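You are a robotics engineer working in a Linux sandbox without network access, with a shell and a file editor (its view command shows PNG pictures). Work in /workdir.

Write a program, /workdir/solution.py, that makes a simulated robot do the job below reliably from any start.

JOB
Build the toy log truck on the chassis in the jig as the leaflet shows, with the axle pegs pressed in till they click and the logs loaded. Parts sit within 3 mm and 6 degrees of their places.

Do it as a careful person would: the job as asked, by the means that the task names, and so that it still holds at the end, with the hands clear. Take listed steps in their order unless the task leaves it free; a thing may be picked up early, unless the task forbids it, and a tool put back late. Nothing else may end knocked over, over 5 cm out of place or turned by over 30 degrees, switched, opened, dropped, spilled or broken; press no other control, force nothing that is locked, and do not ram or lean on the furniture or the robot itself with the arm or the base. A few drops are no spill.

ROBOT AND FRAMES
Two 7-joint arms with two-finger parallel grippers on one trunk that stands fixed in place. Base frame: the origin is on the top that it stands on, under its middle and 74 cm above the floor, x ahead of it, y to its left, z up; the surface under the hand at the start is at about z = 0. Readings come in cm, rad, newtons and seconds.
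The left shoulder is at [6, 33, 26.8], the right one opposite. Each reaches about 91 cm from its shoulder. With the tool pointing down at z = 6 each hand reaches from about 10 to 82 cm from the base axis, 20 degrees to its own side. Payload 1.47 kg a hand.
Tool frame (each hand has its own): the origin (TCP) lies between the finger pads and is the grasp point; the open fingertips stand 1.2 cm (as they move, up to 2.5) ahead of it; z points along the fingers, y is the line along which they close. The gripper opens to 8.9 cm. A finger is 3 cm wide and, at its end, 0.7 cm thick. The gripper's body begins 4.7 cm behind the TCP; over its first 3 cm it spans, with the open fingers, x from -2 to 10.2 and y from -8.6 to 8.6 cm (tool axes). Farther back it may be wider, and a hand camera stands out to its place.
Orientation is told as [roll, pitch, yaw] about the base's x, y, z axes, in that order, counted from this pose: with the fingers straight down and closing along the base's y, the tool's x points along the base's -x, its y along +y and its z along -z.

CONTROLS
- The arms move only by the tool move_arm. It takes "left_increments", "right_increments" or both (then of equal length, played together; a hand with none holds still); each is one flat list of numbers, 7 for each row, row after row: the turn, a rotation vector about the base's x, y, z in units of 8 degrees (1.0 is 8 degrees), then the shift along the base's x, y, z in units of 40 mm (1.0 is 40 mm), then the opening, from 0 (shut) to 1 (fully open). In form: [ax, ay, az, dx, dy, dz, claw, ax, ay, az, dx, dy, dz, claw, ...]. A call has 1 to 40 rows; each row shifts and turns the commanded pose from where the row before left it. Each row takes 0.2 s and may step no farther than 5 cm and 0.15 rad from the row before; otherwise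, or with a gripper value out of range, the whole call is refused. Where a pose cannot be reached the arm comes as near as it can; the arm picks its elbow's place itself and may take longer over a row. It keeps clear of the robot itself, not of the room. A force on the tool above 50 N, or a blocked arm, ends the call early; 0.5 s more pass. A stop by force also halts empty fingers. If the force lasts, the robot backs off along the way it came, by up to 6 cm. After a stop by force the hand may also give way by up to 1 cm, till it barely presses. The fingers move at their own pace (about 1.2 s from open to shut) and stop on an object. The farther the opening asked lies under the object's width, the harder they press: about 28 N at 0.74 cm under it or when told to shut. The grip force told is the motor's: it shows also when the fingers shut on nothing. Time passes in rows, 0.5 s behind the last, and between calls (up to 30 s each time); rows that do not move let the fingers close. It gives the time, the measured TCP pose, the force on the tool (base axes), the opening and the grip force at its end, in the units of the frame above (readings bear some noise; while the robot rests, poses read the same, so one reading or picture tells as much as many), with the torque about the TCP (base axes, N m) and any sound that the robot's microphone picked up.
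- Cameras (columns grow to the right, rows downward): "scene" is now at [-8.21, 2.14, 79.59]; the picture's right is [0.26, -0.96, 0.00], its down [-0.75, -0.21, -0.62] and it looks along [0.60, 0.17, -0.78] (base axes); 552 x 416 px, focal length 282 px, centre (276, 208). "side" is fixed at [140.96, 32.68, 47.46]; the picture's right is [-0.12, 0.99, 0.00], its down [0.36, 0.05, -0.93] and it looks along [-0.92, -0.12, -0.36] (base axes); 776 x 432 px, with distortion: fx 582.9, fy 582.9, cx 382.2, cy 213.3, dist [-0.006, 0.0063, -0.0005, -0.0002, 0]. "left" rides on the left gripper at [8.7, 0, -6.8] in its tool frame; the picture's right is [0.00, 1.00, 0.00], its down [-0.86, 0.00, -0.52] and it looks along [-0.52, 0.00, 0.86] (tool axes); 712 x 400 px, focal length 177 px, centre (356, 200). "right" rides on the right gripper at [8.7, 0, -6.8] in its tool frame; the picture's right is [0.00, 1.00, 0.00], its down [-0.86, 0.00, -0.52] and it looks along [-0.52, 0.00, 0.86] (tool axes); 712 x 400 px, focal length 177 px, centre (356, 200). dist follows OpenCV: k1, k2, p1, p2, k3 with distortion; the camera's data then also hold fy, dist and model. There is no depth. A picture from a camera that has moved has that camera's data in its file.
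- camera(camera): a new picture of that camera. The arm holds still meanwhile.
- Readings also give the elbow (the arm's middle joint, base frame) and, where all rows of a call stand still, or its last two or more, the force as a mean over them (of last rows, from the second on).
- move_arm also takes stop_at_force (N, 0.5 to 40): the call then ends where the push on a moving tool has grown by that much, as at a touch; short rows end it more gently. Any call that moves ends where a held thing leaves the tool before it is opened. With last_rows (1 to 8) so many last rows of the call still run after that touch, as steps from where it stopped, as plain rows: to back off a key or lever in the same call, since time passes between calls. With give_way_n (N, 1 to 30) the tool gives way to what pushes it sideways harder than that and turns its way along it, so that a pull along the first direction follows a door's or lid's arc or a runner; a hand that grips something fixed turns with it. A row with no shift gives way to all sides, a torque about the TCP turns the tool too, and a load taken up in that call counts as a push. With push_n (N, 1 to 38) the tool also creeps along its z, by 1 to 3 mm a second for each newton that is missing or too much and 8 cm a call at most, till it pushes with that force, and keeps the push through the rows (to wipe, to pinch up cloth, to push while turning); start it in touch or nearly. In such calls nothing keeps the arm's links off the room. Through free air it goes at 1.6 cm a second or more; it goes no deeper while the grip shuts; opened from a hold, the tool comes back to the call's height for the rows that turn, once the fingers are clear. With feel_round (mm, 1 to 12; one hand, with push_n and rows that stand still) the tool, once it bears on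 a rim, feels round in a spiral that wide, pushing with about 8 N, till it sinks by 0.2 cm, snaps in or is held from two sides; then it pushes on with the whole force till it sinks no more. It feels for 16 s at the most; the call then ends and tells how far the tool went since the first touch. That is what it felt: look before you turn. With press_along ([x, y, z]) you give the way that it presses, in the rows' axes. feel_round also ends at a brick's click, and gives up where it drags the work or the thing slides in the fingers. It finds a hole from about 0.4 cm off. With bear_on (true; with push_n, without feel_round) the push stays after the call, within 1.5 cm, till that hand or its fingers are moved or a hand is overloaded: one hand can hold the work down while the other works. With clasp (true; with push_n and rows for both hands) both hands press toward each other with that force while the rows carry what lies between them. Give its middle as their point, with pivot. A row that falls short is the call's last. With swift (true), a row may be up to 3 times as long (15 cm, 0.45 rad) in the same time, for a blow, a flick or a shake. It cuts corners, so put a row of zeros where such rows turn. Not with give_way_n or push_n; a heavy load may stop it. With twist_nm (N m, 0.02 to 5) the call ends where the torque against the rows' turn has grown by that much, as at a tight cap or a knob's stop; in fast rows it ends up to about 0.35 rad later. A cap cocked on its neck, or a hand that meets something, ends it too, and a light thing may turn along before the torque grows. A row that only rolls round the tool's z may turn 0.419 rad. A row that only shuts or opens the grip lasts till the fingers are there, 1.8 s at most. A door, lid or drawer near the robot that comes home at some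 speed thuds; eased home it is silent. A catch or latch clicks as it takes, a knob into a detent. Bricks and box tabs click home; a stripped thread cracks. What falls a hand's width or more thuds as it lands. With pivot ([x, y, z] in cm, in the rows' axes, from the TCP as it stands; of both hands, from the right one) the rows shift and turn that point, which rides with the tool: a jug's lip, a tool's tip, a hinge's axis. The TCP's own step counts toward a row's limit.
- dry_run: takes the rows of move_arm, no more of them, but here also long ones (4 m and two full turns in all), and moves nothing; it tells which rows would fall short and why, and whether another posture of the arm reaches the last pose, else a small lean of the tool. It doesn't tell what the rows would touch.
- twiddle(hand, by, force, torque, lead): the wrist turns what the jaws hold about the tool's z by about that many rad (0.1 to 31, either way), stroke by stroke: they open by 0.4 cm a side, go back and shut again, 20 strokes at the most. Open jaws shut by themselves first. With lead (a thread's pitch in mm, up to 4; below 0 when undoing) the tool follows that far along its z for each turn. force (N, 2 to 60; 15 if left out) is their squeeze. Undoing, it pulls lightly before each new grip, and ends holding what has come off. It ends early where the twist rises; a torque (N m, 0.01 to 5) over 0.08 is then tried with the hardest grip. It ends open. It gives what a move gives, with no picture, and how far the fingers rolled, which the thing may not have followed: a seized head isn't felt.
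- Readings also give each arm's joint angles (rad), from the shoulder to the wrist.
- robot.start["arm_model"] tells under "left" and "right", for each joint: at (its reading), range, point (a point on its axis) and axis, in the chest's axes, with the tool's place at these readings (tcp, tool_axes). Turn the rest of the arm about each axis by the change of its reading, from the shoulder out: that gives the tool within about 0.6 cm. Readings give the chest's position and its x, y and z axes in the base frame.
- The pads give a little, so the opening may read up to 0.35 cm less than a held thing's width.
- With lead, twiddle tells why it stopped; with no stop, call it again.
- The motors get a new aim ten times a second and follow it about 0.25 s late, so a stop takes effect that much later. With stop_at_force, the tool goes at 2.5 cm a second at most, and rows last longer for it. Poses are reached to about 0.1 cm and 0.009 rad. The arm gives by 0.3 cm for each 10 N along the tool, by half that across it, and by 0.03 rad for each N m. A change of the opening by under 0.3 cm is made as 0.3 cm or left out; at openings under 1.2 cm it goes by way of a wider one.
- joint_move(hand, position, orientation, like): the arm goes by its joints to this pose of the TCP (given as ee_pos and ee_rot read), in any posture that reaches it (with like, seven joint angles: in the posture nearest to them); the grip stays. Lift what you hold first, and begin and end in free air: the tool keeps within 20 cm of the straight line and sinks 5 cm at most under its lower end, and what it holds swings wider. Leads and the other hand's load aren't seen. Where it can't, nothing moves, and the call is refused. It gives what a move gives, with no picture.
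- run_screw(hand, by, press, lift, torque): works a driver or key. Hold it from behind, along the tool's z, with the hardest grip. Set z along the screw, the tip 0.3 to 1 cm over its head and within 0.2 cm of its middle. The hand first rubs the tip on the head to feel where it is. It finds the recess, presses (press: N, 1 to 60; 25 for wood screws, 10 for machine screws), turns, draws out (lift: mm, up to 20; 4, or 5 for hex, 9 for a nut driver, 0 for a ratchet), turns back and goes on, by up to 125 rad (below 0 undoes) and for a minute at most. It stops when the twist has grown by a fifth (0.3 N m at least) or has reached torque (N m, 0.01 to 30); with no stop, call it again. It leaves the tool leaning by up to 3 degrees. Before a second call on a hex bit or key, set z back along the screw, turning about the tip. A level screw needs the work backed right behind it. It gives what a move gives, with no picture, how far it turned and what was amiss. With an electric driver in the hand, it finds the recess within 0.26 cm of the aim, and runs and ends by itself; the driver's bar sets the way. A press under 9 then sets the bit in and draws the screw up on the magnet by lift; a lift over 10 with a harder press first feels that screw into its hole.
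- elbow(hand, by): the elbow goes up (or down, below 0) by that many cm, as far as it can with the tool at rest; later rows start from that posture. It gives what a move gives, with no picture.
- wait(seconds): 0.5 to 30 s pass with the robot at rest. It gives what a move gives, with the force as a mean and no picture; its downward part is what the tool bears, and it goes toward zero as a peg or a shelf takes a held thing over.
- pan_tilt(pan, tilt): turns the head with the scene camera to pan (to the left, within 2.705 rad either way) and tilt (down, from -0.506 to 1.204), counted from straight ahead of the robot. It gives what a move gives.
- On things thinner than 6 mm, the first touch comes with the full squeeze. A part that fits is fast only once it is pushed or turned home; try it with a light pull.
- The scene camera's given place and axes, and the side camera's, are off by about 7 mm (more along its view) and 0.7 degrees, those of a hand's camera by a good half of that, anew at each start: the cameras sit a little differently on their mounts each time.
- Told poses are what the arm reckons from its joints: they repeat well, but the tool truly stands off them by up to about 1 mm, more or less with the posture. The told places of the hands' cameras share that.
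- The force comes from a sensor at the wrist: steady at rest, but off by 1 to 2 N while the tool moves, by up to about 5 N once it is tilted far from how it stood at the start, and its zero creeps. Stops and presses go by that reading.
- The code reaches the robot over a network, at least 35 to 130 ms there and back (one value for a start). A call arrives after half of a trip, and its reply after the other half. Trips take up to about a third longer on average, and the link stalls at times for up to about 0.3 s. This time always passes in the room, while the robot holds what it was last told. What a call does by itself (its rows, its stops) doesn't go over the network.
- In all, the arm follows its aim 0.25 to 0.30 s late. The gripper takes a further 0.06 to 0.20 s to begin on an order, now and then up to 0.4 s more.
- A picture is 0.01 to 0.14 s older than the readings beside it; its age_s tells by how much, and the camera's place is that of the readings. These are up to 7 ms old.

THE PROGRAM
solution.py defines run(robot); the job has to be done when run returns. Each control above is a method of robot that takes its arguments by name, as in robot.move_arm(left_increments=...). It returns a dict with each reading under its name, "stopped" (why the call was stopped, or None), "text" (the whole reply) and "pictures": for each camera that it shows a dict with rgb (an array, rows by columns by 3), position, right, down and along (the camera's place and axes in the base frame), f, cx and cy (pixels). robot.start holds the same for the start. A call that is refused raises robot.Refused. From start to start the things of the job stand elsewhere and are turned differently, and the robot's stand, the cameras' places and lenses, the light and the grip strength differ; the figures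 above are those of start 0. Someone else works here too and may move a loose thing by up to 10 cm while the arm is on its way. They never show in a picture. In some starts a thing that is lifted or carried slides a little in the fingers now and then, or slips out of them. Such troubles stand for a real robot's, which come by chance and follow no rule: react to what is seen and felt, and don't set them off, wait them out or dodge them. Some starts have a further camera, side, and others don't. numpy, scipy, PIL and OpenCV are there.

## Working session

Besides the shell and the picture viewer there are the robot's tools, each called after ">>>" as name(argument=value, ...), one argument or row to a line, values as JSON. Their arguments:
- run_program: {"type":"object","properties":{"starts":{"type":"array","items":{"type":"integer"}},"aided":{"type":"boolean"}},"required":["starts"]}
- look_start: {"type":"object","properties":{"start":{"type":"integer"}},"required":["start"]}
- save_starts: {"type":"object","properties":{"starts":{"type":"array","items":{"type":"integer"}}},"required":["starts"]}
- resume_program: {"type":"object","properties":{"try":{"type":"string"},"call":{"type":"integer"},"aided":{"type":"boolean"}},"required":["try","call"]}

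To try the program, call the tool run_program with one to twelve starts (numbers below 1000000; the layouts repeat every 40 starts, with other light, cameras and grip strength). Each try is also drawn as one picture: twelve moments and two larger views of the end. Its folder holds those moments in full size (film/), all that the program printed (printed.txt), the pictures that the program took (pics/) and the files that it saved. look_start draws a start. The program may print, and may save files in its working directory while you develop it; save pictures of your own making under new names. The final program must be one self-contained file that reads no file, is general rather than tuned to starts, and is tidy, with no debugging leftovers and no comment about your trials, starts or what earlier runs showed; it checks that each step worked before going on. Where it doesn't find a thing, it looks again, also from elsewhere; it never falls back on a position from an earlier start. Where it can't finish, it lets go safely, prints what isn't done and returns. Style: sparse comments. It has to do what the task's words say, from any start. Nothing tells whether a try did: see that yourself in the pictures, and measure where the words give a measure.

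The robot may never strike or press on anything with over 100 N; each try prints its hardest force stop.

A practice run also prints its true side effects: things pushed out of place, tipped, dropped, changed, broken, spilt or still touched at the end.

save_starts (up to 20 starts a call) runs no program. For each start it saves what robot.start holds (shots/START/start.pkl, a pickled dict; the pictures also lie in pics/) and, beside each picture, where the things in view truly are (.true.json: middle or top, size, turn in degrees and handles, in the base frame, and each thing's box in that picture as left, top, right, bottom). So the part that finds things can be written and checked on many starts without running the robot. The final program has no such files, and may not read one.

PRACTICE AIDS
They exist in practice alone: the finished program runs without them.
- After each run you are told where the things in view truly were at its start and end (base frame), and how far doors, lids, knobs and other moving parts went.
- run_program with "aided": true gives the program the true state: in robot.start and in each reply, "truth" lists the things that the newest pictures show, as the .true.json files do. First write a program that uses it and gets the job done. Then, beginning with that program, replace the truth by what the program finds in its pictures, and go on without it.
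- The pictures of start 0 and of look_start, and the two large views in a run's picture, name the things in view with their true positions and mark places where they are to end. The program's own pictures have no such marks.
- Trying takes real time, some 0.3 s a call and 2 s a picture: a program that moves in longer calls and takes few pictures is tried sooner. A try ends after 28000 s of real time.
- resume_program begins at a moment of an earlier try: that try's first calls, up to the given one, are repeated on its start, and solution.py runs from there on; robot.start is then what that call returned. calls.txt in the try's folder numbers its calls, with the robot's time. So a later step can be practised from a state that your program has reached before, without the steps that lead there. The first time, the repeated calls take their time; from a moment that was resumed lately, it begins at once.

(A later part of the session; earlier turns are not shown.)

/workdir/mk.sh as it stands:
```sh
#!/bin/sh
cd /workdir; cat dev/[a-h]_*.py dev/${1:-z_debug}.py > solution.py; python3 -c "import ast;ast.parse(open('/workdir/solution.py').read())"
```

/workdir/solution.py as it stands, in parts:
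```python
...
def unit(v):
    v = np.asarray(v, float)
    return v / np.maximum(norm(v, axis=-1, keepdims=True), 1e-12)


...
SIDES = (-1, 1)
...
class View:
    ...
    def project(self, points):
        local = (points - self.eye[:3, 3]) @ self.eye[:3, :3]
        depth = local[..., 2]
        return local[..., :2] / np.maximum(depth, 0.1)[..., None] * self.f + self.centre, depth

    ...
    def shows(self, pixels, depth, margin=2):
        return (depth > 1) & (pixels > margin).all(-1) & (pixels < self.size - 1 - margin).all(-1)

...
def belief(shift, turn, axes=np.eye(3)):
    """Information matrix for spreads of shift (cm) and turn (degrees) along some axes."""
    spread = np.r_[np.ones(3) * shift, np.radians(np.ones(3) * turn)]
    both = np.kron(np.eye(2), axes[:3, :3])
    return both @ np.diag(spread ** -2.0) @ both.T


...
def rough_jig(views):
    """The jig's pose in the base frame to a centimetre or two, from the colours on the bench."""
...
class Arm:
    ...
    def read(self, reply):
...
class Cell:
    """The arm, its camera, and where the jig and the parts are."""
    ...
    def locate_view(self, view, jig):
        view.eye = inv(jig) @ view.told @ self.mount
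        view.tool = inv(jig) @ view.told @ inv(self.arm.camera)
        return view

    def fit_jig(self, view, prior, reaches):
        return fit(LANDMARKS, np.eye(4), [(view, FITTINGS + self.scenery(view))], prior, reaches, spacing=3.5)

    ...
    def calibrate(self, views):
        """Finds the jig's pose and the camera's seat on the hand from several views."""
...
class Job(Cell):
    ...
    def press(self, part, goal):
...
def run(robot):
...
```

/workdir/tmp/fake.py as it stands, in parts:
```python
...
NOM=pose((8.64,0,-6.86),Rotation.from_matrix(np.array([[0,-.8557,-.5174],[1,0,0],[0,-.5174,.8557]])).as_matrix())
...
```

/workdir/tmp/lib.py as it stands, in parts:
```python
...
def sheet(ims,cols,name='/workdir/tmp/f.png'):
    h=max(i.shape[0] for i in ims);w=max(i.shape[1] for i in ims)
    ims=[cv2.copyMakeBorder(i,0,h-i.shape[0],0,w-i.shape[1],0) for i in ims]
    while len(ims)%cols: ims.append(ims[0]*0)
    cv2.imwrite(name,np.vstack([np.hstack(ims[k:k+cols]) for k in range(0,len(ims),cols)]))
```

```bash
cd /workdir; cut -c1-260 runs/006_start3/notes.txt | head -120; echo ======; cut -c1-260 runs/006_start6/notes.txt | head -100
```

```text
[1 5s] TEXT move_arm right joints allow a turn about the tool's z of: [6.283, -0.873]
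[13 30s] jig [54.02 28.56  0.21] [-0.01  0.04 45.02] mount [ 0.34  0.14 -0.72  0.32  0.03  0.3 ] [np.float64(0.94), np.float64(0.91), np.float64(0.96), np.float64(0.87), np.float64(0.91)] cam [ 8.67  0.03 -6.93] True
[14 30s] TEXT dry_run left hand would fall short: row 6, 7, 8 (row 6: the arm is stretched; short by 2.1 cm and 0.0 rad; no clear posture reaches the last pose from here)
[14 30s] {'stopped': None, 'text': 'left hand would fall short: row 6, 7, 8 (row 6: the arm is stretched; short by 2.1 cm and 0.0 rad; no clear posture reaches the last pose from here)', 'left hand would fall short': 'row 6, 7, 8 (row 6: the arm is stretched; 
[14 30s] cab [ 12.02 -30.65   1.2 ] [ 11.92 -30.58   1.43] 0.8736329434855749
[16 34s] pick wheel d [-0.07  0.02  0.02] [-0.1 -0.   0.1] 0.98 F [-0.2  0.1  0.1] w 6.6 true-seen [ 0.08  0.   -0.23] jig [-0.02 -0.01  0.01] 0.98
[20 41s] held wheel d [-0.02 -0.01  0.01] [-0.6  0.  -0.2] 0.60 F [-0.4  0.6 -0.1] w 5.02 true-seen [ 0.14 -0.   -0.27] jig [ 0.01  0.03 -0.02] 0.85
[20 41s] held2 wheel d [-0.02 -0.    0.  ] [-0.6  0.  -0.2] 0.60 F [-0.4  0.6 -0.1] w 5.02 true-seen [ 0.13 -0.01 -0.26] jig [ 0.01  0.03 -0.02] 0.85
[25 47s] insert wheel d [ 0.12 -0.07  0.  ] [-0.1 -0.3 -0.1] 0.00 F [ 0.9 -0.1  2.4] w 5.02 
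[28 49s] done wheel d [ 0.13 -0.08  0.06] [-0.2 -0.  -0.7] 0.82 F [0.5 0.2 0.1] w 5.78 true-seen [ 0.13  0.13 -0.27] jig [ 0.02  0.05 -0.02] 0.93
[30 52s] pick wheel d [-0.06 -0.02  0.02] [-0.1 -0.   0.2] 0.98 F [0.1 0.1 0.2] w 6.57 true-seen [ 0.16  0.02 -0.23] jig [ 0.06 -0.01 -0.03] 0.84
[35 59s] held wheel d [-0.03 -0.02  0.03] [ 0.2 -0.   0.1] 0.88 F [-0.4  0.9 -0.1] w 4.95 true-seen [ 0.09  0.02 -0.17] jig [0.06 0.01 0.01] 0.80
[35 59s] held2 wheel d [-0.02 -0.01  0.02] [ 0.2 -0.   0. ] 0.89 F [-0.4  0.9 -0.1] w 4.95 true-seen [ 0.08  0.   -0.16] jig [0.06 0.01 0.01] 0.80
[38 62s] insert wheel d [ 0.07 -0.07 -0.03] [-0.2 -0.1  0. ] -0.03 F [1.6 0.6 2.5] w 4.95 
[41 65s] done wheel d [ 0.25 -0.02  0.01] [0.2 0.  0.6] 0.99 F [-0.1 -0.1 -0.2] w 5.81 true-seen [ 0.08 -0.01 -0.22] jig [ 0.06  0.02 -0.02] 0.88
[43 68s] pick peg d [ 0.05  0.03 -0.02] [ 0.6  0.  -0.3] 0.98 F [-0.4  0.5  0.3] w 3.07 true-seen [ 0.12 -0.02 -0.18] jig [ 0.08 -0.01 -0.01] 0.99
[47 76s] held peg d [-0.02 -0.01  0.01] [-1.1  0.   0.8] 0.71 F [-0.4 -0.3  0.2] w 1.49 true-seen [ 0.07  0.04 -0.28] jig [ 0.07  0.03 -0.03] 0.91
[47 76s] held2 peg d [-0.01 -0.   -0.  ] [-0.4  0.   0.4] 0.69 F [-0.4 -0.3  0.2] w 1.49 true-seen [ 0.06  0.03 -0.25] jig [ 0.07  0.03 -0.03] 0.91
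[52 80s] insert peg d [-0.03  2.13  0.  ] [-0.2  0.1 -0. ] 2.13 F [-0.1  0.   0. ] w 1.45 
[54 81s] held peg d [-0.03 -0.07  0.12] [-1.7  0.   0.2] 0.68 F [-0.4 -0.4  0. ] w 1.45 true-seen [ 0.08  0.02 -0.26] jig [ 0.04 -0.02 -0.02] 0.67
[54 81s] held2 peg d [-0.02  0.02  0.02] [-1.1  0.   0.2] 0.65 F [-0.4 -0.4  0. ] w 1.45 true-seen [ 0.07 -0.06 -0.15] jig [ 0.04 -0.02 -0.02] 0.67
[59 86s] insert peg d [-0.11  2.16  0.07] [-0.1  0.1 -0.3] 2.16 F [-0.4  0.5 -0.2] w 1.45 
[61 87s] held peg d [-0.01 -0.06  0.11] [-1.8  0.   0.3] 0.63 F [-0.  -0.1  0. ] w 1.45 true-seen [ 0.1   0.09 -0.34] jig [ 0.04 -0.03 -0.04] 0.70
[61 87s] held2 peg d [-0.    0.02  0.02] [-0.9  0.   0.2] 0.65 F [-0.  -0.1  0. ] w 1.45 true-seen [ 0.09  0.02 -0.23] jig [ 0.04 -0.03 -0.04] 0.70
[66 92s] insert peg d [ 0.05  2.15 -0.15] [ 0.3 -0.2  0.2] 2.15 F [ 0.2 -0.1 -0.4] w 1.45 
[68 93s] held peg d [-0.01 -0.05 -0.09] [-0.4  0.   0. ] 0.12 F [-0.4  0.1  0.1] w 1.45 true-seen [ 0.12  0.09 -0.06] jig [ 0.02 -0.01 -0.02] 0.69
[68 93s] held2 peg d [-0.    0.01  0.01] [-0.  0.  0.] 0.13 F [-0.4  0.1  0.1] w 1.45 true-seen [ 0.12  0.03 -0.15] jig [ 0.02 -0.01 -0.02] 0.69
[73 99s] insert peg d [ 0.07  1.21 -0.09] [-0.2  0.   0.1] 1.22 F [ 0.1 -0.  -0. ] w 1.45 
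[75 100s] held peg d [-0.03 -0.07 -0.22] [-2.2  0.   0.2] 0.16 F [-0.3  0.3  0. ] w 1.45 true-seen [0.04 0.11 0.1 ] jig [ 0.01 -0.02 -0.03] 0.70
[75 100s] held2 peg d [-0.06  0.01  0.01] [ 0.  -0.   0.1] 0.12 F [-0.3  0.3  0. ] w 1.45 true-seen [ 0.07  0.04 -0.08] jig [ 0.01 -0.02 -0.03] 0.70
[80 105s] insert peg d [-0.05  2.12 -0.07] [0.  0.1 0.2] 2.12 F [-0.7  0.1  1. ] w 1.45 
[82 106s] held peg d [ 0.02 -0.01  0.11] [ 3.8 -0.1  0. ] 0.13 F [-0.1  0.1 -0.1] w 1.45 true-seen [ 0.1   0.07 -0.26] jig [ 0.03 -0.03 -0.03] 0.68
[82 106s] held2 peg d [0.01 0.02 0.02] [-0.3  0.   0. ] 0.15 F [-0.1  0.1 -0.1] w 1.45 true-seen [ 0.11  0.05 -0.25] jig [ 0.03 -0.03 -0.03] 0.68
[85 109s] insert peg d [0.06 2.49 0.17] [ 0.2 -0.1 -0.3] 2.49 F [-0.2  0.1  0.1] w 1.45 
[87 110s] held peg d [ 0.01 -0.04  0.09] [ 4.6 -0.  -0.1] 0.19 F [-0.4  0.1 -0.3] w 1.45 true-seen [ 0.05  0.11 -0.28] jig [ 0.03 -0.03 -0.04] 0.70
[87 110s] held2 peg d [ 0.01 -0.    0.  ] [ 0.5 -0.  -0. ] 0.20 F [-0.4  0.1 -0.3] w 1.45 true-seen [ 0.05  0.08 -0.27] jig [ 0.03 -0.03 -0.04] 0.70
[90 113s] insert peg d [-0.02  2.57 -0.17] [ 0.2  0.2 -0.2] 2.57 F [-0.4  0.4  0. ] w 1.45 
[92 114s] held peg d [ 0.04 -0.17  0.  ] [ 2.5 -0.  -0.2] 0.22 F [-0.1  0.1  0.2] w 1.45 true-seen [ 0.08  0.22 -0.07] jig [ 0.02 -0.03 -0.04] 0.68
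[92 114s] held2 peg d [-0.01  0.01  0.01] [ 0. -0.  0.] 0.10 F [-0.1  0.1  0.2] w 1.45 true-seen [ 0.14  0.04 -0.13] jig [ 0.02 -0.03 -0.04] 0.68
[97 119s] insert peg d [0.12 0.52 0.34] [-0.5 -0.3 -0.2] 0.53 F [-1.2  3.5  3.3] w 1.39 
[101 123s] out peg d [-0.21  1.22  0.04] [ 0.7  0.  -2.2] 0.33 F [ 0.1 -0.4  0.2] w 0.0 true-seen [0.45 1.56 0.57] jig [ 0.03 -0.01 -0.03] 0.68
[102 125s] push peg d [-0.04  1.51 -0.3 ] [0. 0. 0.] 0.00 F [ 0.1 -0.1  0.3] w 0.0 
[103 126s] push peg d [-0.01  1.3   0.02] [0.2 0.  0. ] 0.00 F [-0.2  0.1  0. ] w 0.0 
[104 127s] push peg d [ 0.    1.25 -0.02] [0.3 0.1 0.2] 0.00 F [0. 4. 1.] w 0.0 
[105 128s] push peg d [-0.03  1.21 -0.09] [0.4 0.2 0.3] 0.00 F [0.  8.9 2.8] w 0.0 
[106 128s] push peg d [-0.05  1.16 -0.05] [0.2 0.4 0.2] 0.00 F [ 0.4 12.4  1.9] w 0.0 
[107 129s] push peg d [-0.    1.1  -0.02] [0.3 0.4 0.2] 0.00 F [-1.1 16.5  3.6] w 0.0 
[108 130s] push peg d [ 0.01  1.05 -0.07] [0.4 0.5 0.3] 0.00 F [-0.7 20.2  3.5] w 0.0 
[109 131s] push peg d [ 0.03  0.74 -0.04] [0.4 0.5 0.3] 0.00 F [-1.5 19.2  2.7] w 0.0 
[110 132s] push peg d [ 0.01  0.54 -0.01] [0.4 0.5 0.3] 0.00 F [-0.7 18.8  2.2] w 0.0 
[111 133s] push peg d [-0.02  0.26  0.04] [0.4 0.5 0.4] 0.00 F [-0.5 20.2  3.8] w 0.0 
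[112 134s] push peg d [0.01 0.04 0.02] [0.4 0.5 0.3] 0.00 F [-1.6 18.6  4. ] w 0.0 
[113 135s] push peg d [ 0.03 -0.42 -0.02] [0.3 0.3 0.3] 0.00 F [-0.4 16.4  2.6] w 0.0 
[114 136s] push peg d [-0.01 -0.45  0.03] [0.4 0.4 0.4] 0.00 F [-1.2 21.1  5.1] w 0.0 
[115 136s] push peg d [ 0.02 -0.82 -0.06] [0.5 0.4 0.3] 0.00 F [-0.3 16.1  1.7] w 0.0 
[116 137s] push peg d [-0.03 -1.   -0.04] [0.6 0.4 0.3] 0.00 F [-0.5 18.5  1.9] w 0.0 
[117 138s] push peg d [-0.06 -1.36  0.03] [0.7 0.5 0.3] 0.00 F [-0.8 16.3  0.9] w 0.0 
[118 139s] push peg d [ 0.   -1.61 -0.02] [0.6 0.4 0.2] 0.00 F [-1.3 15.1  0.5] w 0.0 
[119 140s] push peg d [ 0.   -1.64 -0.05] [0.7 0.4 0.2] 0.00 F [-1.1 18.   1.5] w 0.0 
[120 141s] push peg d [-0.02 -2.04  0.02] [0.7 0.4 0.2] 0.00 F [-1.2 16.2  0.4] w 0.0 
[121 142s] push peg d [ 0.02 -2.24 -0.04] [0.7 0.5 0.3] 0.00 F [-1.4 16.8  1.4] w 0.0 
[122 143s] push peg d [ 0.01 -2.52  0.02] [0.7 0.5 0.3] 0.00 F [-1.1 15.8 -0. ] w 0.0 
[123 144s] push peg d [-0.02 -2.75 -0.  ] [0.7 0.5 0.3] 0.00 F [-0.7 15.8  0.5] w 0.0 
[127 148s] done peg d [0. 0. 0.] [0. 0. 0.] 0.00 F [-0.1 -0.1 -0.1] w 0.0 true-seen [ 0.26 -2.67 -0.51] jig [-0.02 -0.   -0.04] 0.12
[129 152s] pick peg d [-0.02  0.05  0.04] [-0.3  0.   0.2] 0.20 F [-0.5 -0.2  0.2] w 3.07  jig [ 0.02  0.   -0.02] 0.14
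[133 158s] STOP stopped in row 4 (left hand): the held thing left the tool; the commanded pose is now the measured one
[133 158s] Traceback (most recent call last):
  File "solution.py", line 986, in run
    job.build([STEPS[k] for k in (0,2,4,6,8,9,10,11,12,13,14,15)] if w[:,1].mean()>22 else [STEPS[k] for k in (1,3,5,7)])
    ~~~~~~~~~^^^^^^^^^^^^^^^^^^^^^^^^^^^^^^^^^^^^^^^^^^^^^^^^^^^^^^^^^^^^^^^^^^^^^^^^^^^^^^^^^^^^^^^^^^^^^^^^^^^^^^^^^^^^
  File "solution.py", line 933, in build
    self.put(part, goal, end)
    ~~~~~~~~^^^^^^^^^^^^^^^^^
  File "solution.py", line 881, in put
    self.travel(shifted(end, (lead + 1.3) * back) @ inv(self.held), rise=Z * (LEAD[kind] % 3.4 + 1.0))
    ~~~~~~~~~~~^^^^^^^^^^^^^^^^^^^^^^^^^^^^^^^^^^^^^^^^^^^^^^^^^^^^^^^^^^^^^^^^^^^^^^^^^^^^^^^^^^^^^^^
  File "solution.py", line 809, in travel
    raise Setback(f'the move was cut short: {arm.stopped}')
<run_path>.Setback: the move was cut short: stopped in row 4 (left hand): the held thing left the tool; the commanded pose is now the measured one

[133 158s] real 379.4579403400421
======
[1 2s] TEXT move_arm right joints allow a turn about the tool's z of: [1.92, -6.283]
[13 26s] jig [54.06 21.51  0.11] [ 0.05  0.01 44.91] mount [ 0.03 -0.32  0.53 -0.28  0.33  0.25] [np.float64(0.92), np.float64(0.89), np.float64(0.92), np.float64(0.81), np.float64(0.93)] cam [ 8.72  0.03 -6.88] True
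[14 26s] TEXT dry_run left hand would fall short: row 6, 7, 8 (row 6: the arm is stretched; short by 4.5 cm and 0.0 rad; no clear posture reaches the last pose from here)
[14 26s] {'stopped': None, 'text': 'left hand would fall short: row 6, 7, 8 (row 6: the arm is stretched; short by 4.5 cm and 0.0 rad; no clear posture reaches the last pose from here)', 'left hand would fall short': 'row 6, 7, 8 (row 6: the arm is stretched; 
[14 26s] cab [  5.58 -25.77   1.31] [  5.5  -25.76   1.48] 0.8987199879003044
[16 29s] pick wheel d [-0.05  0.06 -0.01] [-0. -0. -0.] 1.00 F [ 0.1 -0.2  0.2] w 6.6 true-seen [ 0.11 -0.05 -0.09] jig [ 0.   -0.02  0.02] 0.88
[20 36s] held wheel d [-0.04  0.02 -0.01] [-0.3  0.   0.3] 0.65 F [-0.5 -1.5 -0.8] w 4.96 true-seen [ 0.1  -0.05 -0.09] jig [0.01 0.01 0.06] 0.83
[20 36s] held2 wheel d [-0.04  0.01 -0.  ] [-0.3  0.   0.2] 0.66 F [-0.5 -1.5 -0.8] w 4.96 true-seen [ 0.1  -0.04 -0.1 ] jig [0.01 0.01 0.06] 0.83
[25 41s] insert wheel d [ 0.06 -0.04  0.03] [ 0.2 -0.1 -0. ] 0.02 F [ 0.7 -0.3  2. ] w 4.96 
[28 43s] done wheel d [ 0.24 -0.02 -0.03] [-0.1 -0.1  0.4] 0.73 F [-0.5 -0.8 -0.8] w 5.8 true-seen [ 0.11 -0.   -0.08] jig [0.01 0.   0.03] 0.85
[30 46s] pick wheel d [-0.08  0.02  0.  ] [ 0. -0. -0.] 0.99 F [ 0.1 -0.2  0. ] w 6.6 true-seen [ 0.   -0.02 -0.13] jig [ 0.   -0.    0.02] 0.85
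[35 53s] held wheel d [-0.03 -0.06  0.02] [-0.1  0.   0.1] 0.88 F [-0.3 -0.7 -0.6] w 5.0 true-seen [ 0.05  0.04 -0.1 ] jig [0.02 0.04 0.04] 0.81
[35 53s] held2 wheel d [-0.04 -0.04  0.01] [-0.   0.   0.2] 0.87 F [-0.3 -0.7 -0.6] w 5.0 true-seen [ 0.05  0.02 -0.09] jig [0.02 0.04 0.04] 0.81
[40 58s] insert wheel d [ 0.12 -0.05 -0.  ] [-0.3  0.   0.2] -0.01 F [ 0.1 -0.4  2.5] w 5.0 
[43 60s] done wheel d [ 0.24  0.03 -0.04] [0.3 0.  0.8] 1.00 F [-0.4 -0.6 -0.5] w 5.8 true-seen [ 0.03  0.01 -0.07] jig [0.02 0.   0.05] 0.77
[45 62s] pick peg d [ 0.03  0.08 -0.04] [ 1.7  0.  -0.1] 0.97 F [-0.3 -0.1 -0.4] w 3.08 true-seen [ 0.05 -0.06 -0.06] jig [ 0.   -0.01 -0.01] 0.66
[50 69s] held peg d [-0.03 -0.13  0.13] [-1.7  0.   0.3] 0.75 F [-0.1 -0.1  0. ] w 1.48 true-seen [-0.02  0.2  -0.25] jig [-0.02  0.02  0.03] 0.94
[50 69s] held2 peg d [-0.01 -0.01  0.01] [ 0.2 -0.   0.1] 0.77 F [-0.1 -0.1  0. ] w 1.48 true-seen [-0.03  0.07 -0.09] jig [-0.02  0.02  0.03] 0.94
[55 74s] insert peg d [ 0.04  2.17 -0.07] [ 0.1  0.1 -0.1] 2.17 F [ 0.1  0.4 -0.4] w 1.44 
[57 75s] held peg d [-0.03 -0.17  0.17] [-0.9 -0.  -0.3] 0.76 F [-0.5  0.1 -0.3] w 1.44 true-seen [-0.    0.19 -0.16] jig [-0.03 -0.02  0.05] 0.90
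[57 75s] held2 peg d [-0.04  0.    0.01] [-0.1 -0.  -0. ] 0.76 F [-0.5  0.1 -0.3] w 1.44 true-seen [0.   0.01 0.01] jig [-0.03 -0.02  0.05] 0.90
[62 79s] insert peg d [0.05 2.17 0.11] [0.  0.1 0. ] 2.17 F [ 0.1 -0.1 -0.2] w 1.44 
[64 80s] held peg d [-0.02 -0.09  0.17] [-5.2 -0.  -0.2] 0.66 F [-0.1 -0.1 -0. ] w 1.44 true-seen [ 0.02  0.18 -0.18] jig [-0.03 -0.01  0.04] 0.78
[64 80s] held2 peg d [-0.01  0.03  0.04] [-1.   0.   0.1] 0.64 F [-0.1 -0.1 -0. ] w 1.44 true-seen [0.01 0.06 0.03] jig [-0.03 -0.01  0.04] 0.78
[69 85s] insert peg d [-0.04  2.15 -0.08] [ 0.4 -0.2  0.2] 2.14 F [-0.2  0.2 -0.2] w 1.44 
[71 86s] held peg d [-0.01 -0.17  0.21] [-6.8  0.  -0.1] 0.64 F [ 0.   0.1 -0.2] w 1.44 true-seen [ 0.06  0.23 -0.17] jig [-0.04 -0.04  0.03] 0.76
[71 86s] held2 peg d [-0.    0.03  0.04] [-1.6  0.   0.1] 0.64 F [ 0.   0.1 -0.2] w 1.44 true-seen [0.05 0.03 0.1 ] jig [-0.04 -0.04  0.03] 0.76
[75 90s] insert peg d [ 0.12  2.16 -0.03] [0.5 0.4 0. ] 2.15 F [ 0.2  1.1 -0.4] w 1.44 
[77 91s] held peg d [-0.01 -0.14  0.16] [-6.7  0.  -0.1] 0.59 F [-0.1  0.   0.2] w 1.44 true-seen [ 0.02  0.18 -0.18] jig [-0.03 -0.04  0.05] 0.72
[77 91s] held2 peg d [0.   0.   0.01] [-0.7  0.   0.2] 0.55 F [-0.1  0.   0.2] w 1.44 true-seen [0.01 0.05 0.09] jig [-0.03 -0.04  0.05] 0.72
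[82 96s] insert peg d [-0.09  2.1  -0.04] [ 0.4  0.2 -0. ] 2.09 F [-0.1  1.1 -0.4] w 1.44 
[84 96s] held peg d [-0.01 -0.13  0.19] [-9.5  0.1  0.2] 0.63 F [-0.2  0.1  0.3] w 1.44 true-seen [ 0.02  0.23 -0.18] jig [-0.01 -0.03  0.05] 0.71
[84 96s] held2 peg d [0.01 0.01 0.01] [-0.3  0.   0.2] 0.56 F [-0.2  0.1  0.3] w 1.44 true-seen [-0.    0.11  0.19] jig [-0.01 -0.03  0.05] 0.71
[87 100s] insert peg d [-0.02  2.01  0.13] [ 0.2  0.1 -0.3] 2.01 F [-0.2 -0.1 -0.1] w 1.44 
[89 101s] held peg d [ 0.03  0.04 -0.06] [ 9.5 -0.2  0.7] 0.57 F [-0.4  0.1 -0.2] w 1.44 true-seen [-0.03  0.08  0.59] jig [-0.03 -0.03  0.01] 0.69
[89 101s] held2 peg d [0.02 0.01 0.01] [ 0.2 -0.   0.2] 0.54 F [-0.4  0.1 -0.2] w 1.44 true-seen [-0.01  0.13  0.34] jig [-0.03 -0.03  0.01] 0.69
[94 106s] insert peg d [-0.    1.94 -0.21] [0.2 0.3 0.1] 1.93 F [-0.3  0.1  0.4] w 1.44 
[96 106s] held peg d [ 0.    0.01 -0.03] [ 5.1 -0.1  0.5] 0.57 F [-0.3  0.1  0.4] w 1.44 true-seen [0.03 0.18 0.55] jig [-0.02 -0.04  0.02] 0.67
[96 106s] held2 peg d [ 0. -0. -0.] [ 0.7 -0.   0.1] 0.53 F [-0.3  0.1  0.4] w 1.44 true-seen [0.03 0.2  0.43] jig [-0.02 -0.04  0.02] 0.67
[101 112s] insert peg d [ 0.15  1.83 -0.04] [ 0.4  0.2 -0.2] 1.82 F [-0.3  0.1 -0. ] w 1.44 
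[103 112s] held peg d [-0.01 -0.03  0.02] [ 1.1 -0.   0.5] 0.46 F [-0.3  0.3  0.1] w 1.44 true-seen [0.02 0.32 0.59] jig [-0.05 -0.02  0.05] 0.70
[103 112s] held2 peg d [-0.02 -0.   -0.  ] [ 0.7 -0.   0. ] 0.43 F [-0.3  0.3  0.1] w 1.44 true-seen [0.03 0.29 0.61] jig [-0.05 -0.02  0.05] 0.70
[108 117s] insert peg d [-0.17  1.56 -0.09] [ 0.   0.1 -0.2] 1.56 F [-0.3 -0.4  0.1] w 1.44 
[110 118s] held peg d [ 0.03  0.1  -0.05] [-2.8  0.  -0.1] 0.29 F [-0.4 -0.1 -0.1] w 1.44 true-seen [-0.02  0.4   0.75] jig [-0.03 -0.03  0.03] 0.70
[110 118s] held2 peg d [0.01 0.   0.  ] [-0.3  0.  -0. ] 0.29 F [-0.4 -0.1 -0.1] w 1.44 true-seen [-0.01  0.49  0.75] jig [-0.03 -0.03  0.03] 0.70
[115 124s] insert peg d [ 0.08  1.3  -0.16] [ 0.4  0.1 -0. ] 1.29 F [-0.4 -0.  -0. ] w 1.44 
[117 124s] held peg d [-0.03  0.09 -0.05] [-0.8  0.   0. ] 0.21 F [-0.5  0.2  0.2] w 1.44 true-seen [0.05 0.49 0.92] jig [-0.02 -0.03  0.02] 0.70
[117 124s] held2 peg d [-0.03  0.01  0.01] [ 0.1 -0.   0. ] 0.22 F [-0.5  0.2  0.2] w 1.44 true-seen [0.05 0.57 0.88] jig [-0.02 -0.03  0.02] 0.70
[120 128s] insert peg d [-0.07  0.02  0.1 ] [-0.1  0.1  0.1] 0.02 F [-0.3  2.4  0.4] w 1.44 
[124 132s] out peg d [-0.01  2.12 -0.8 ] [-2.4  0.   0.2] 0.52 F [-0.1 -0.3  1.5] w 0.0  jig [-0.02 -0.    0.03] 0.69
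[125 133s] STOP stopped in row 4 (left hand): the held thing left the tool; the commanded pose is now the measured one
[125 133s] push peg d [-0.04  1.67  0.12] [-0.3 -0.5  0.1] 0.00 F [-0.4  0.1  0.1] w 0.0 
[126 134s] push peg d [0.02 1.43 0.13] [-0.3 -0.6  0.1] 0.00 F [-0.4  1.4  3.3] w 0.0 
[127 135s] push peg d [0.08 1.25 0.18] [-0.2 -0.6  0.2] 0.00 F [-1.   4.3  8.9] w 0.0 
[128 135s] push peg d [0.09 1.03 0.19] [-0.1 -0.6  0.2] 0.00 F [-1.1  6.  12.4] w 0.0 
[129 136s] push peg d [0.14 0.84 0.18] [ 0.  -0.8  0.2] 0.00 F [-1.4  8.6 17.3] w 0.0 
[130 137s] push peg d [0.07 0.56 0.21] [ 0.1 -0.9  0.3] 0.00 F [-1.1  9.9 21. ] w 0.0 
[131 138s] push peg d [-0.06  0.29  0.24] [ 0.2 -0.9  0.3] 0.00 F [-2.6 10.3 26.2] w 0.0 
[132 139s] push peg d [-0.14 -0.44  0.22] [-0.1 -1.  -0.1] 0.00 F [-2.6  3.7 26.6] w 0.0 
[133 140s] push peg d [ 0.18 -0.71  0.18] [-0.2 -1.   0.1] 0.00 F [-2.4  4.9 30.7] w 0.0 
[134 140s] push peg d [ 0.07 -0.97  0.17] [-0.2 -1.3  0.1] 0.00 F [-1.5  4.6 33.1] w 0.0 
[135 141s] push peg d [ 0.15 -1.24  0.18] [-0.2 -1.4  0.1] 0.00 F [-0.2  6.3 35.7] w 0.0 
[136 142s] push peg d [ 0.14 -1.24  0.18] [-0.1 -1.6  0.2] 0.00 F [-0.1 10.7 40.8] w 0.0 
[137 143s] TEXT move_arm stops so far: 1, the hardest at 51 N
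[137 143s] STOP stopped in row 1 (left hand): the force on the tool passed its limit at 51 N (the readings are from after the stop); the commanded pose is now the measured one
[137 143s] push peg d [ 0.13 -1.24  0.22] [ 0.3 -1.7  0.3] 0.00 F [-1.7  2.   5.1] w 0.0 
[138 144s] TEXT move_arm stops so far: 1, the hardest at 51 N
[138 144s] push peg d [ 0.16 -1.26  0.21] [ 0.6 -1.7  0.4] 0.00 F [-2.2  7.9 10.5] w 0.0 
[139 145s] TEXT move_arm stops so far: 1, the hardest at 51 N
[139 145s] push peg d [ 0.15 -1.28  0.19] [ 0.9 -1.8  0.6] 0.00 F [-1.5 14.2 16.2] w 0.0 
[140 146s] TEXT move_arm stops so far: 1, the hardest at 51 N
[140 146s] push peg d [ 0.15 -1.29  0.18] [ 1.1 -1.9  0.7] 0.00 F [-2.4 19.7 22.1] w 0.0 
[141 146s] TEXT move_arm stops so far: 1, the hardest at 51 N
[141 146s] push peg d [ 0.14 -1.3   0.18] [ 1.3 -1.9  1. ] 0.00 F [-1.8 25.6 28. ] w 0.0 
[142 147s] TEXT move_arm stops so far: 1, the hardest at 51 N
[142 147s] push peg d [ 0.15 -1.31  0.14] [ 1.5 -2.1  1.1] 0.00 F [-2.  31.2 32.1] w 0.0 
[143 148s] TEXT move_arm stops so far: 2, the hardest at 53 N
[143 148s] STOP stopped in row 1 (left hand): the force on the tool passed its limit at 53 N (the readings are from after the stop); the commanded pose is now the measured one
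[143 148s] push peg d [ 0.13 -1.27  0.2 ] [ 1.7 -2.2  1.2] 0.00 F [-0.9  2.5  3.9] w 0.0 
[144 149s] TEXT move_arm stops so far: 2, the hardest at 53 N
[144 149s] push peg d [ 0.19 -1.29  0.17] [ 1.8 -2.2  1.4] 0.00 F [-1.3  8.5 10.6] w 0.0 
[145 150s] TEXT move_arm stops so far: 2, the hardest at 53 N
[145 150s] push peg d [ 0.18 -1.29  0.16] [ 2.1 -2.3  1.5] 0.00 F [-0.9 13.7 14.5] w 0.0 
[146 151s] TEXT move_arm stops so far: 2, the hardest at 53 N
[146 151s] push peg d [ 0.17 -1.3   0.15] [ 2.1 -2.4  1.7] 0.00 F [-0.1 19.8 20. ] w 0.0 
[147 151s] TEXT move_arm stops so far: 2, the hardest at 53 N
[148 154s] TEXT move_arm stops so far: 2, the hardest at 53 N
[149 155s] TEXT move_arm stops so far: 2, the hardest at 53 N
[150 155s] done peg d [0. 0. 0.] [0. 0. 0.] 0.00 F [-0.1  0.1 -0. ] w 0.0  jig [-0.01 -0.    0.  ] 0.72
[150 155s] Traceback (most recent call last):
  File "solution.py", line 986, in run
    job.build([STEPS[k] for k in (0,2,4,6,8,9,10,11,12,13,14,15)] if w[:,1].mean()>22 else [STEPS[k] for k in (1,3,5,7)])
    ~~~~~~~~~^^^^^^^^^^^^^^^^^^^^^^^^^^^^^^^^^^^^^^^^^^^^^^^^^^^^^^^^^^^^^^^^^^^^^^^^^^^^^^^^^^^^^^^^^^^^^^^^^^^^^^^^^^^^
  File "solution.py", line 932, in build
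    end = self.take(part, self.release_poses(kind, goal))
  File "solution.py", line 851, in take
    grip, width, start, end = self.plan(part, options)
    ^^^^^^^^^^^^^^^^^^^^^^^
TypeError: cannot unpack non-iterable NoneType object
```

View /workdir/runs/006_start3/film.png

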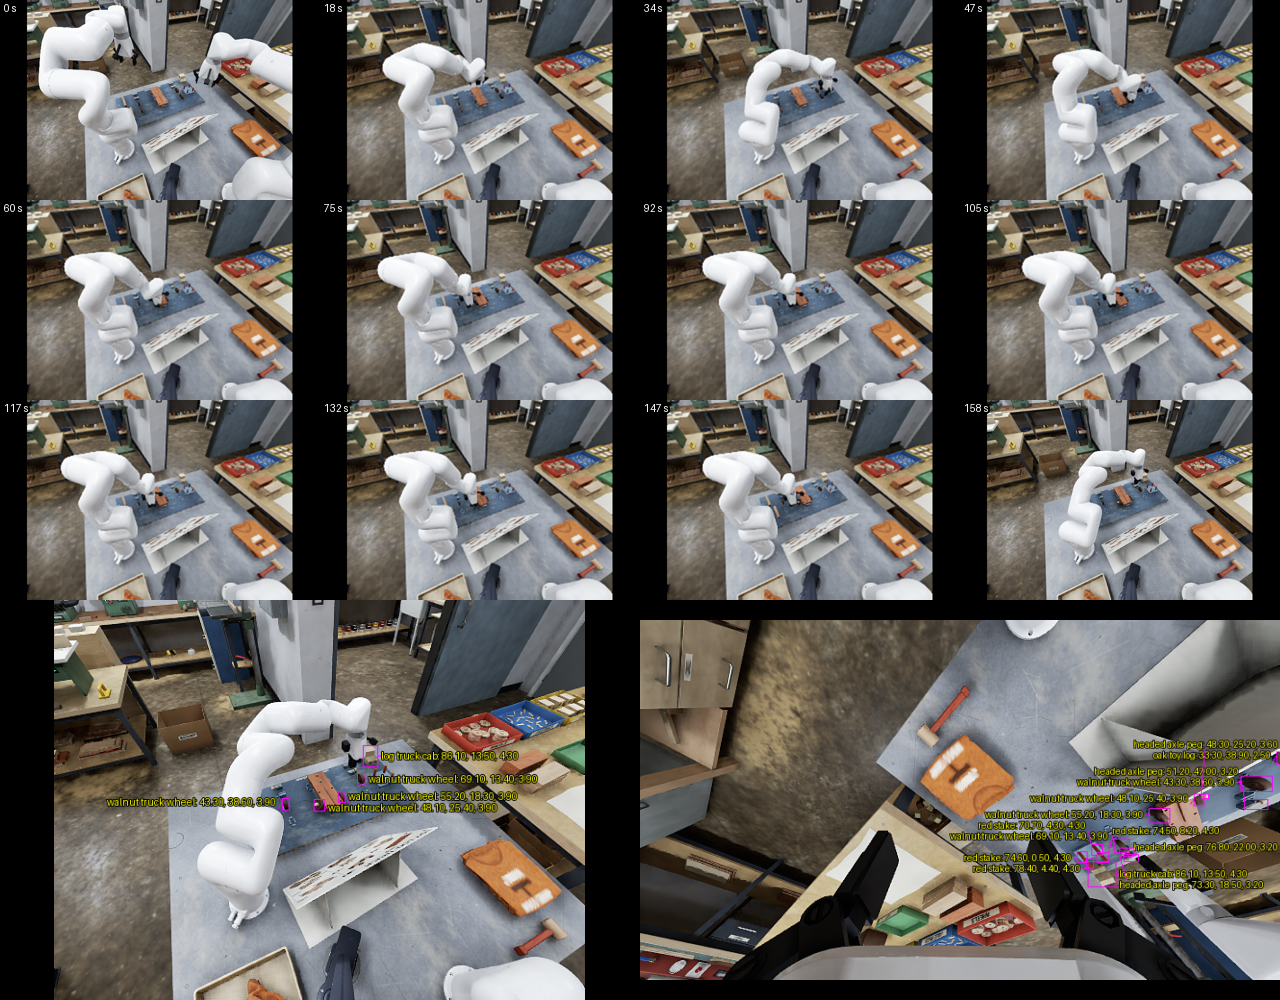

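```bash
cd /workdir
cat > tmp/replay.py <<'E'
exec(open('/workdir/tmp/lib.py').read())
def load(run):
    log=pickle.load(open(glob.glob(f'/workdir/runs/{run}*/log.pkl')[0],'rb'))
    for n,k,r in log:
        for p in (r.get('pictures') or {}).values(): p['rgb']=cv2.imdecode(p['rgb'],1)
    return log
class End(Exception): pass
class Replay:
    class Refused(Exception): pass
    def __init__(s,log): s.log=log;s.start=log[0][2];s.i=0
    def __getattr__(s,name):
        def call(**k):
            s.i+=1
            if s.i>=len(s.log) or s.log[s.i][0]!=name: raise End(f'{s.i} {name}')
            if 'refused' in s.log[s.i][2]: raise s.Refused(s.log[s.i][2]['refused'])
            return s.log[s.i][2]
        return call
def survey_views(log,hand='left'):
    "calibrated cell and a view for each picture of that hand, by call number"
    c=Cell(Replay(log));c.jig=rough_jig([View(log[0][2]['pictures'][n]) for n in('scene','left','right')])[1]
    vs={};w=8.87;c.arm.camera=NOM
    for i,(n,k,r) in enumerate(log):
        w=r.get(hand+'_width',w)
        if n=='camera' and hand in r['pictures']: v=View(r['pictures'][hand]);v.width=w;vs[i]=v
    first=list(vs.values())[:5]
    c.jig=c.jig@c.fit_jig(c.locate_view(first[0],c.jig),belief(2,3),(14,8,4,2))[0]
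    c.calibrate(first)
    for v in vs.values():
        e,v.support=c.fit_jig(c.locate_view(v,c.jig),belief(.04,.07),(2,1.5));c.locate_view(v,c.jig@e)
    return c,vs
def crop(v,p,r=3.0,s=None,marks=()):
    px,d=v.project(np.array(p,float));h=int(r*v.f[0]/d);s=s or 200/h
    M=np.array([[s,0,200-s*px[0]],[0,s,200-s*px[1]]])
    im=cv2.warpAffine(v.rgb[...,::-1],M,(400,400),flags=cv2.INTER_CUBIC).clip(0,255);im=(255*(im/255)**.7).astype('u1')
    for m in marks:
        for q in v.project(np.array(m,float))[0]: cv2.circle(im,tuple(((M@[*q,1])*16).astype(int)),12,(0,255,0),-1,cv2.LINE_AA,4)
    return im
E
cat > tmp/a1.py <<'E'
exec(open('/workdir/tmp/replay.py').read())
ims=[];a=np.linspace(0,6.28,12,endpoint=False)
for run in('006_start3','006_start6'):
    c,vs=survey_views(load(run))
    for i,v in vs.items():
        if i>45: break
        for x in(-6.4,6.4):
            for s in SIDES:
                p=np.array([x,3.8*s,3.9]);px,d=v.project(p);e=v.eye[:3,3]-p
                if v.shows(px,d,10) and px[1]<255 and unit(e)[1]*s>.3 and d<30:
                    ring=p+.5*np.c_[np.cos(a),0*a,np.sin(a)]
                    im=crop(v,p,3,marks=[ring]);cv2.putText(im,f'{run[-1]} {i} {x} {s}',(5,18),0,.6,(0,255,255),2);ims.append(im)
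print(len(ims));sheet(ims[:20],5)
E
python3 tmp/a1.py
```

```text
12
```

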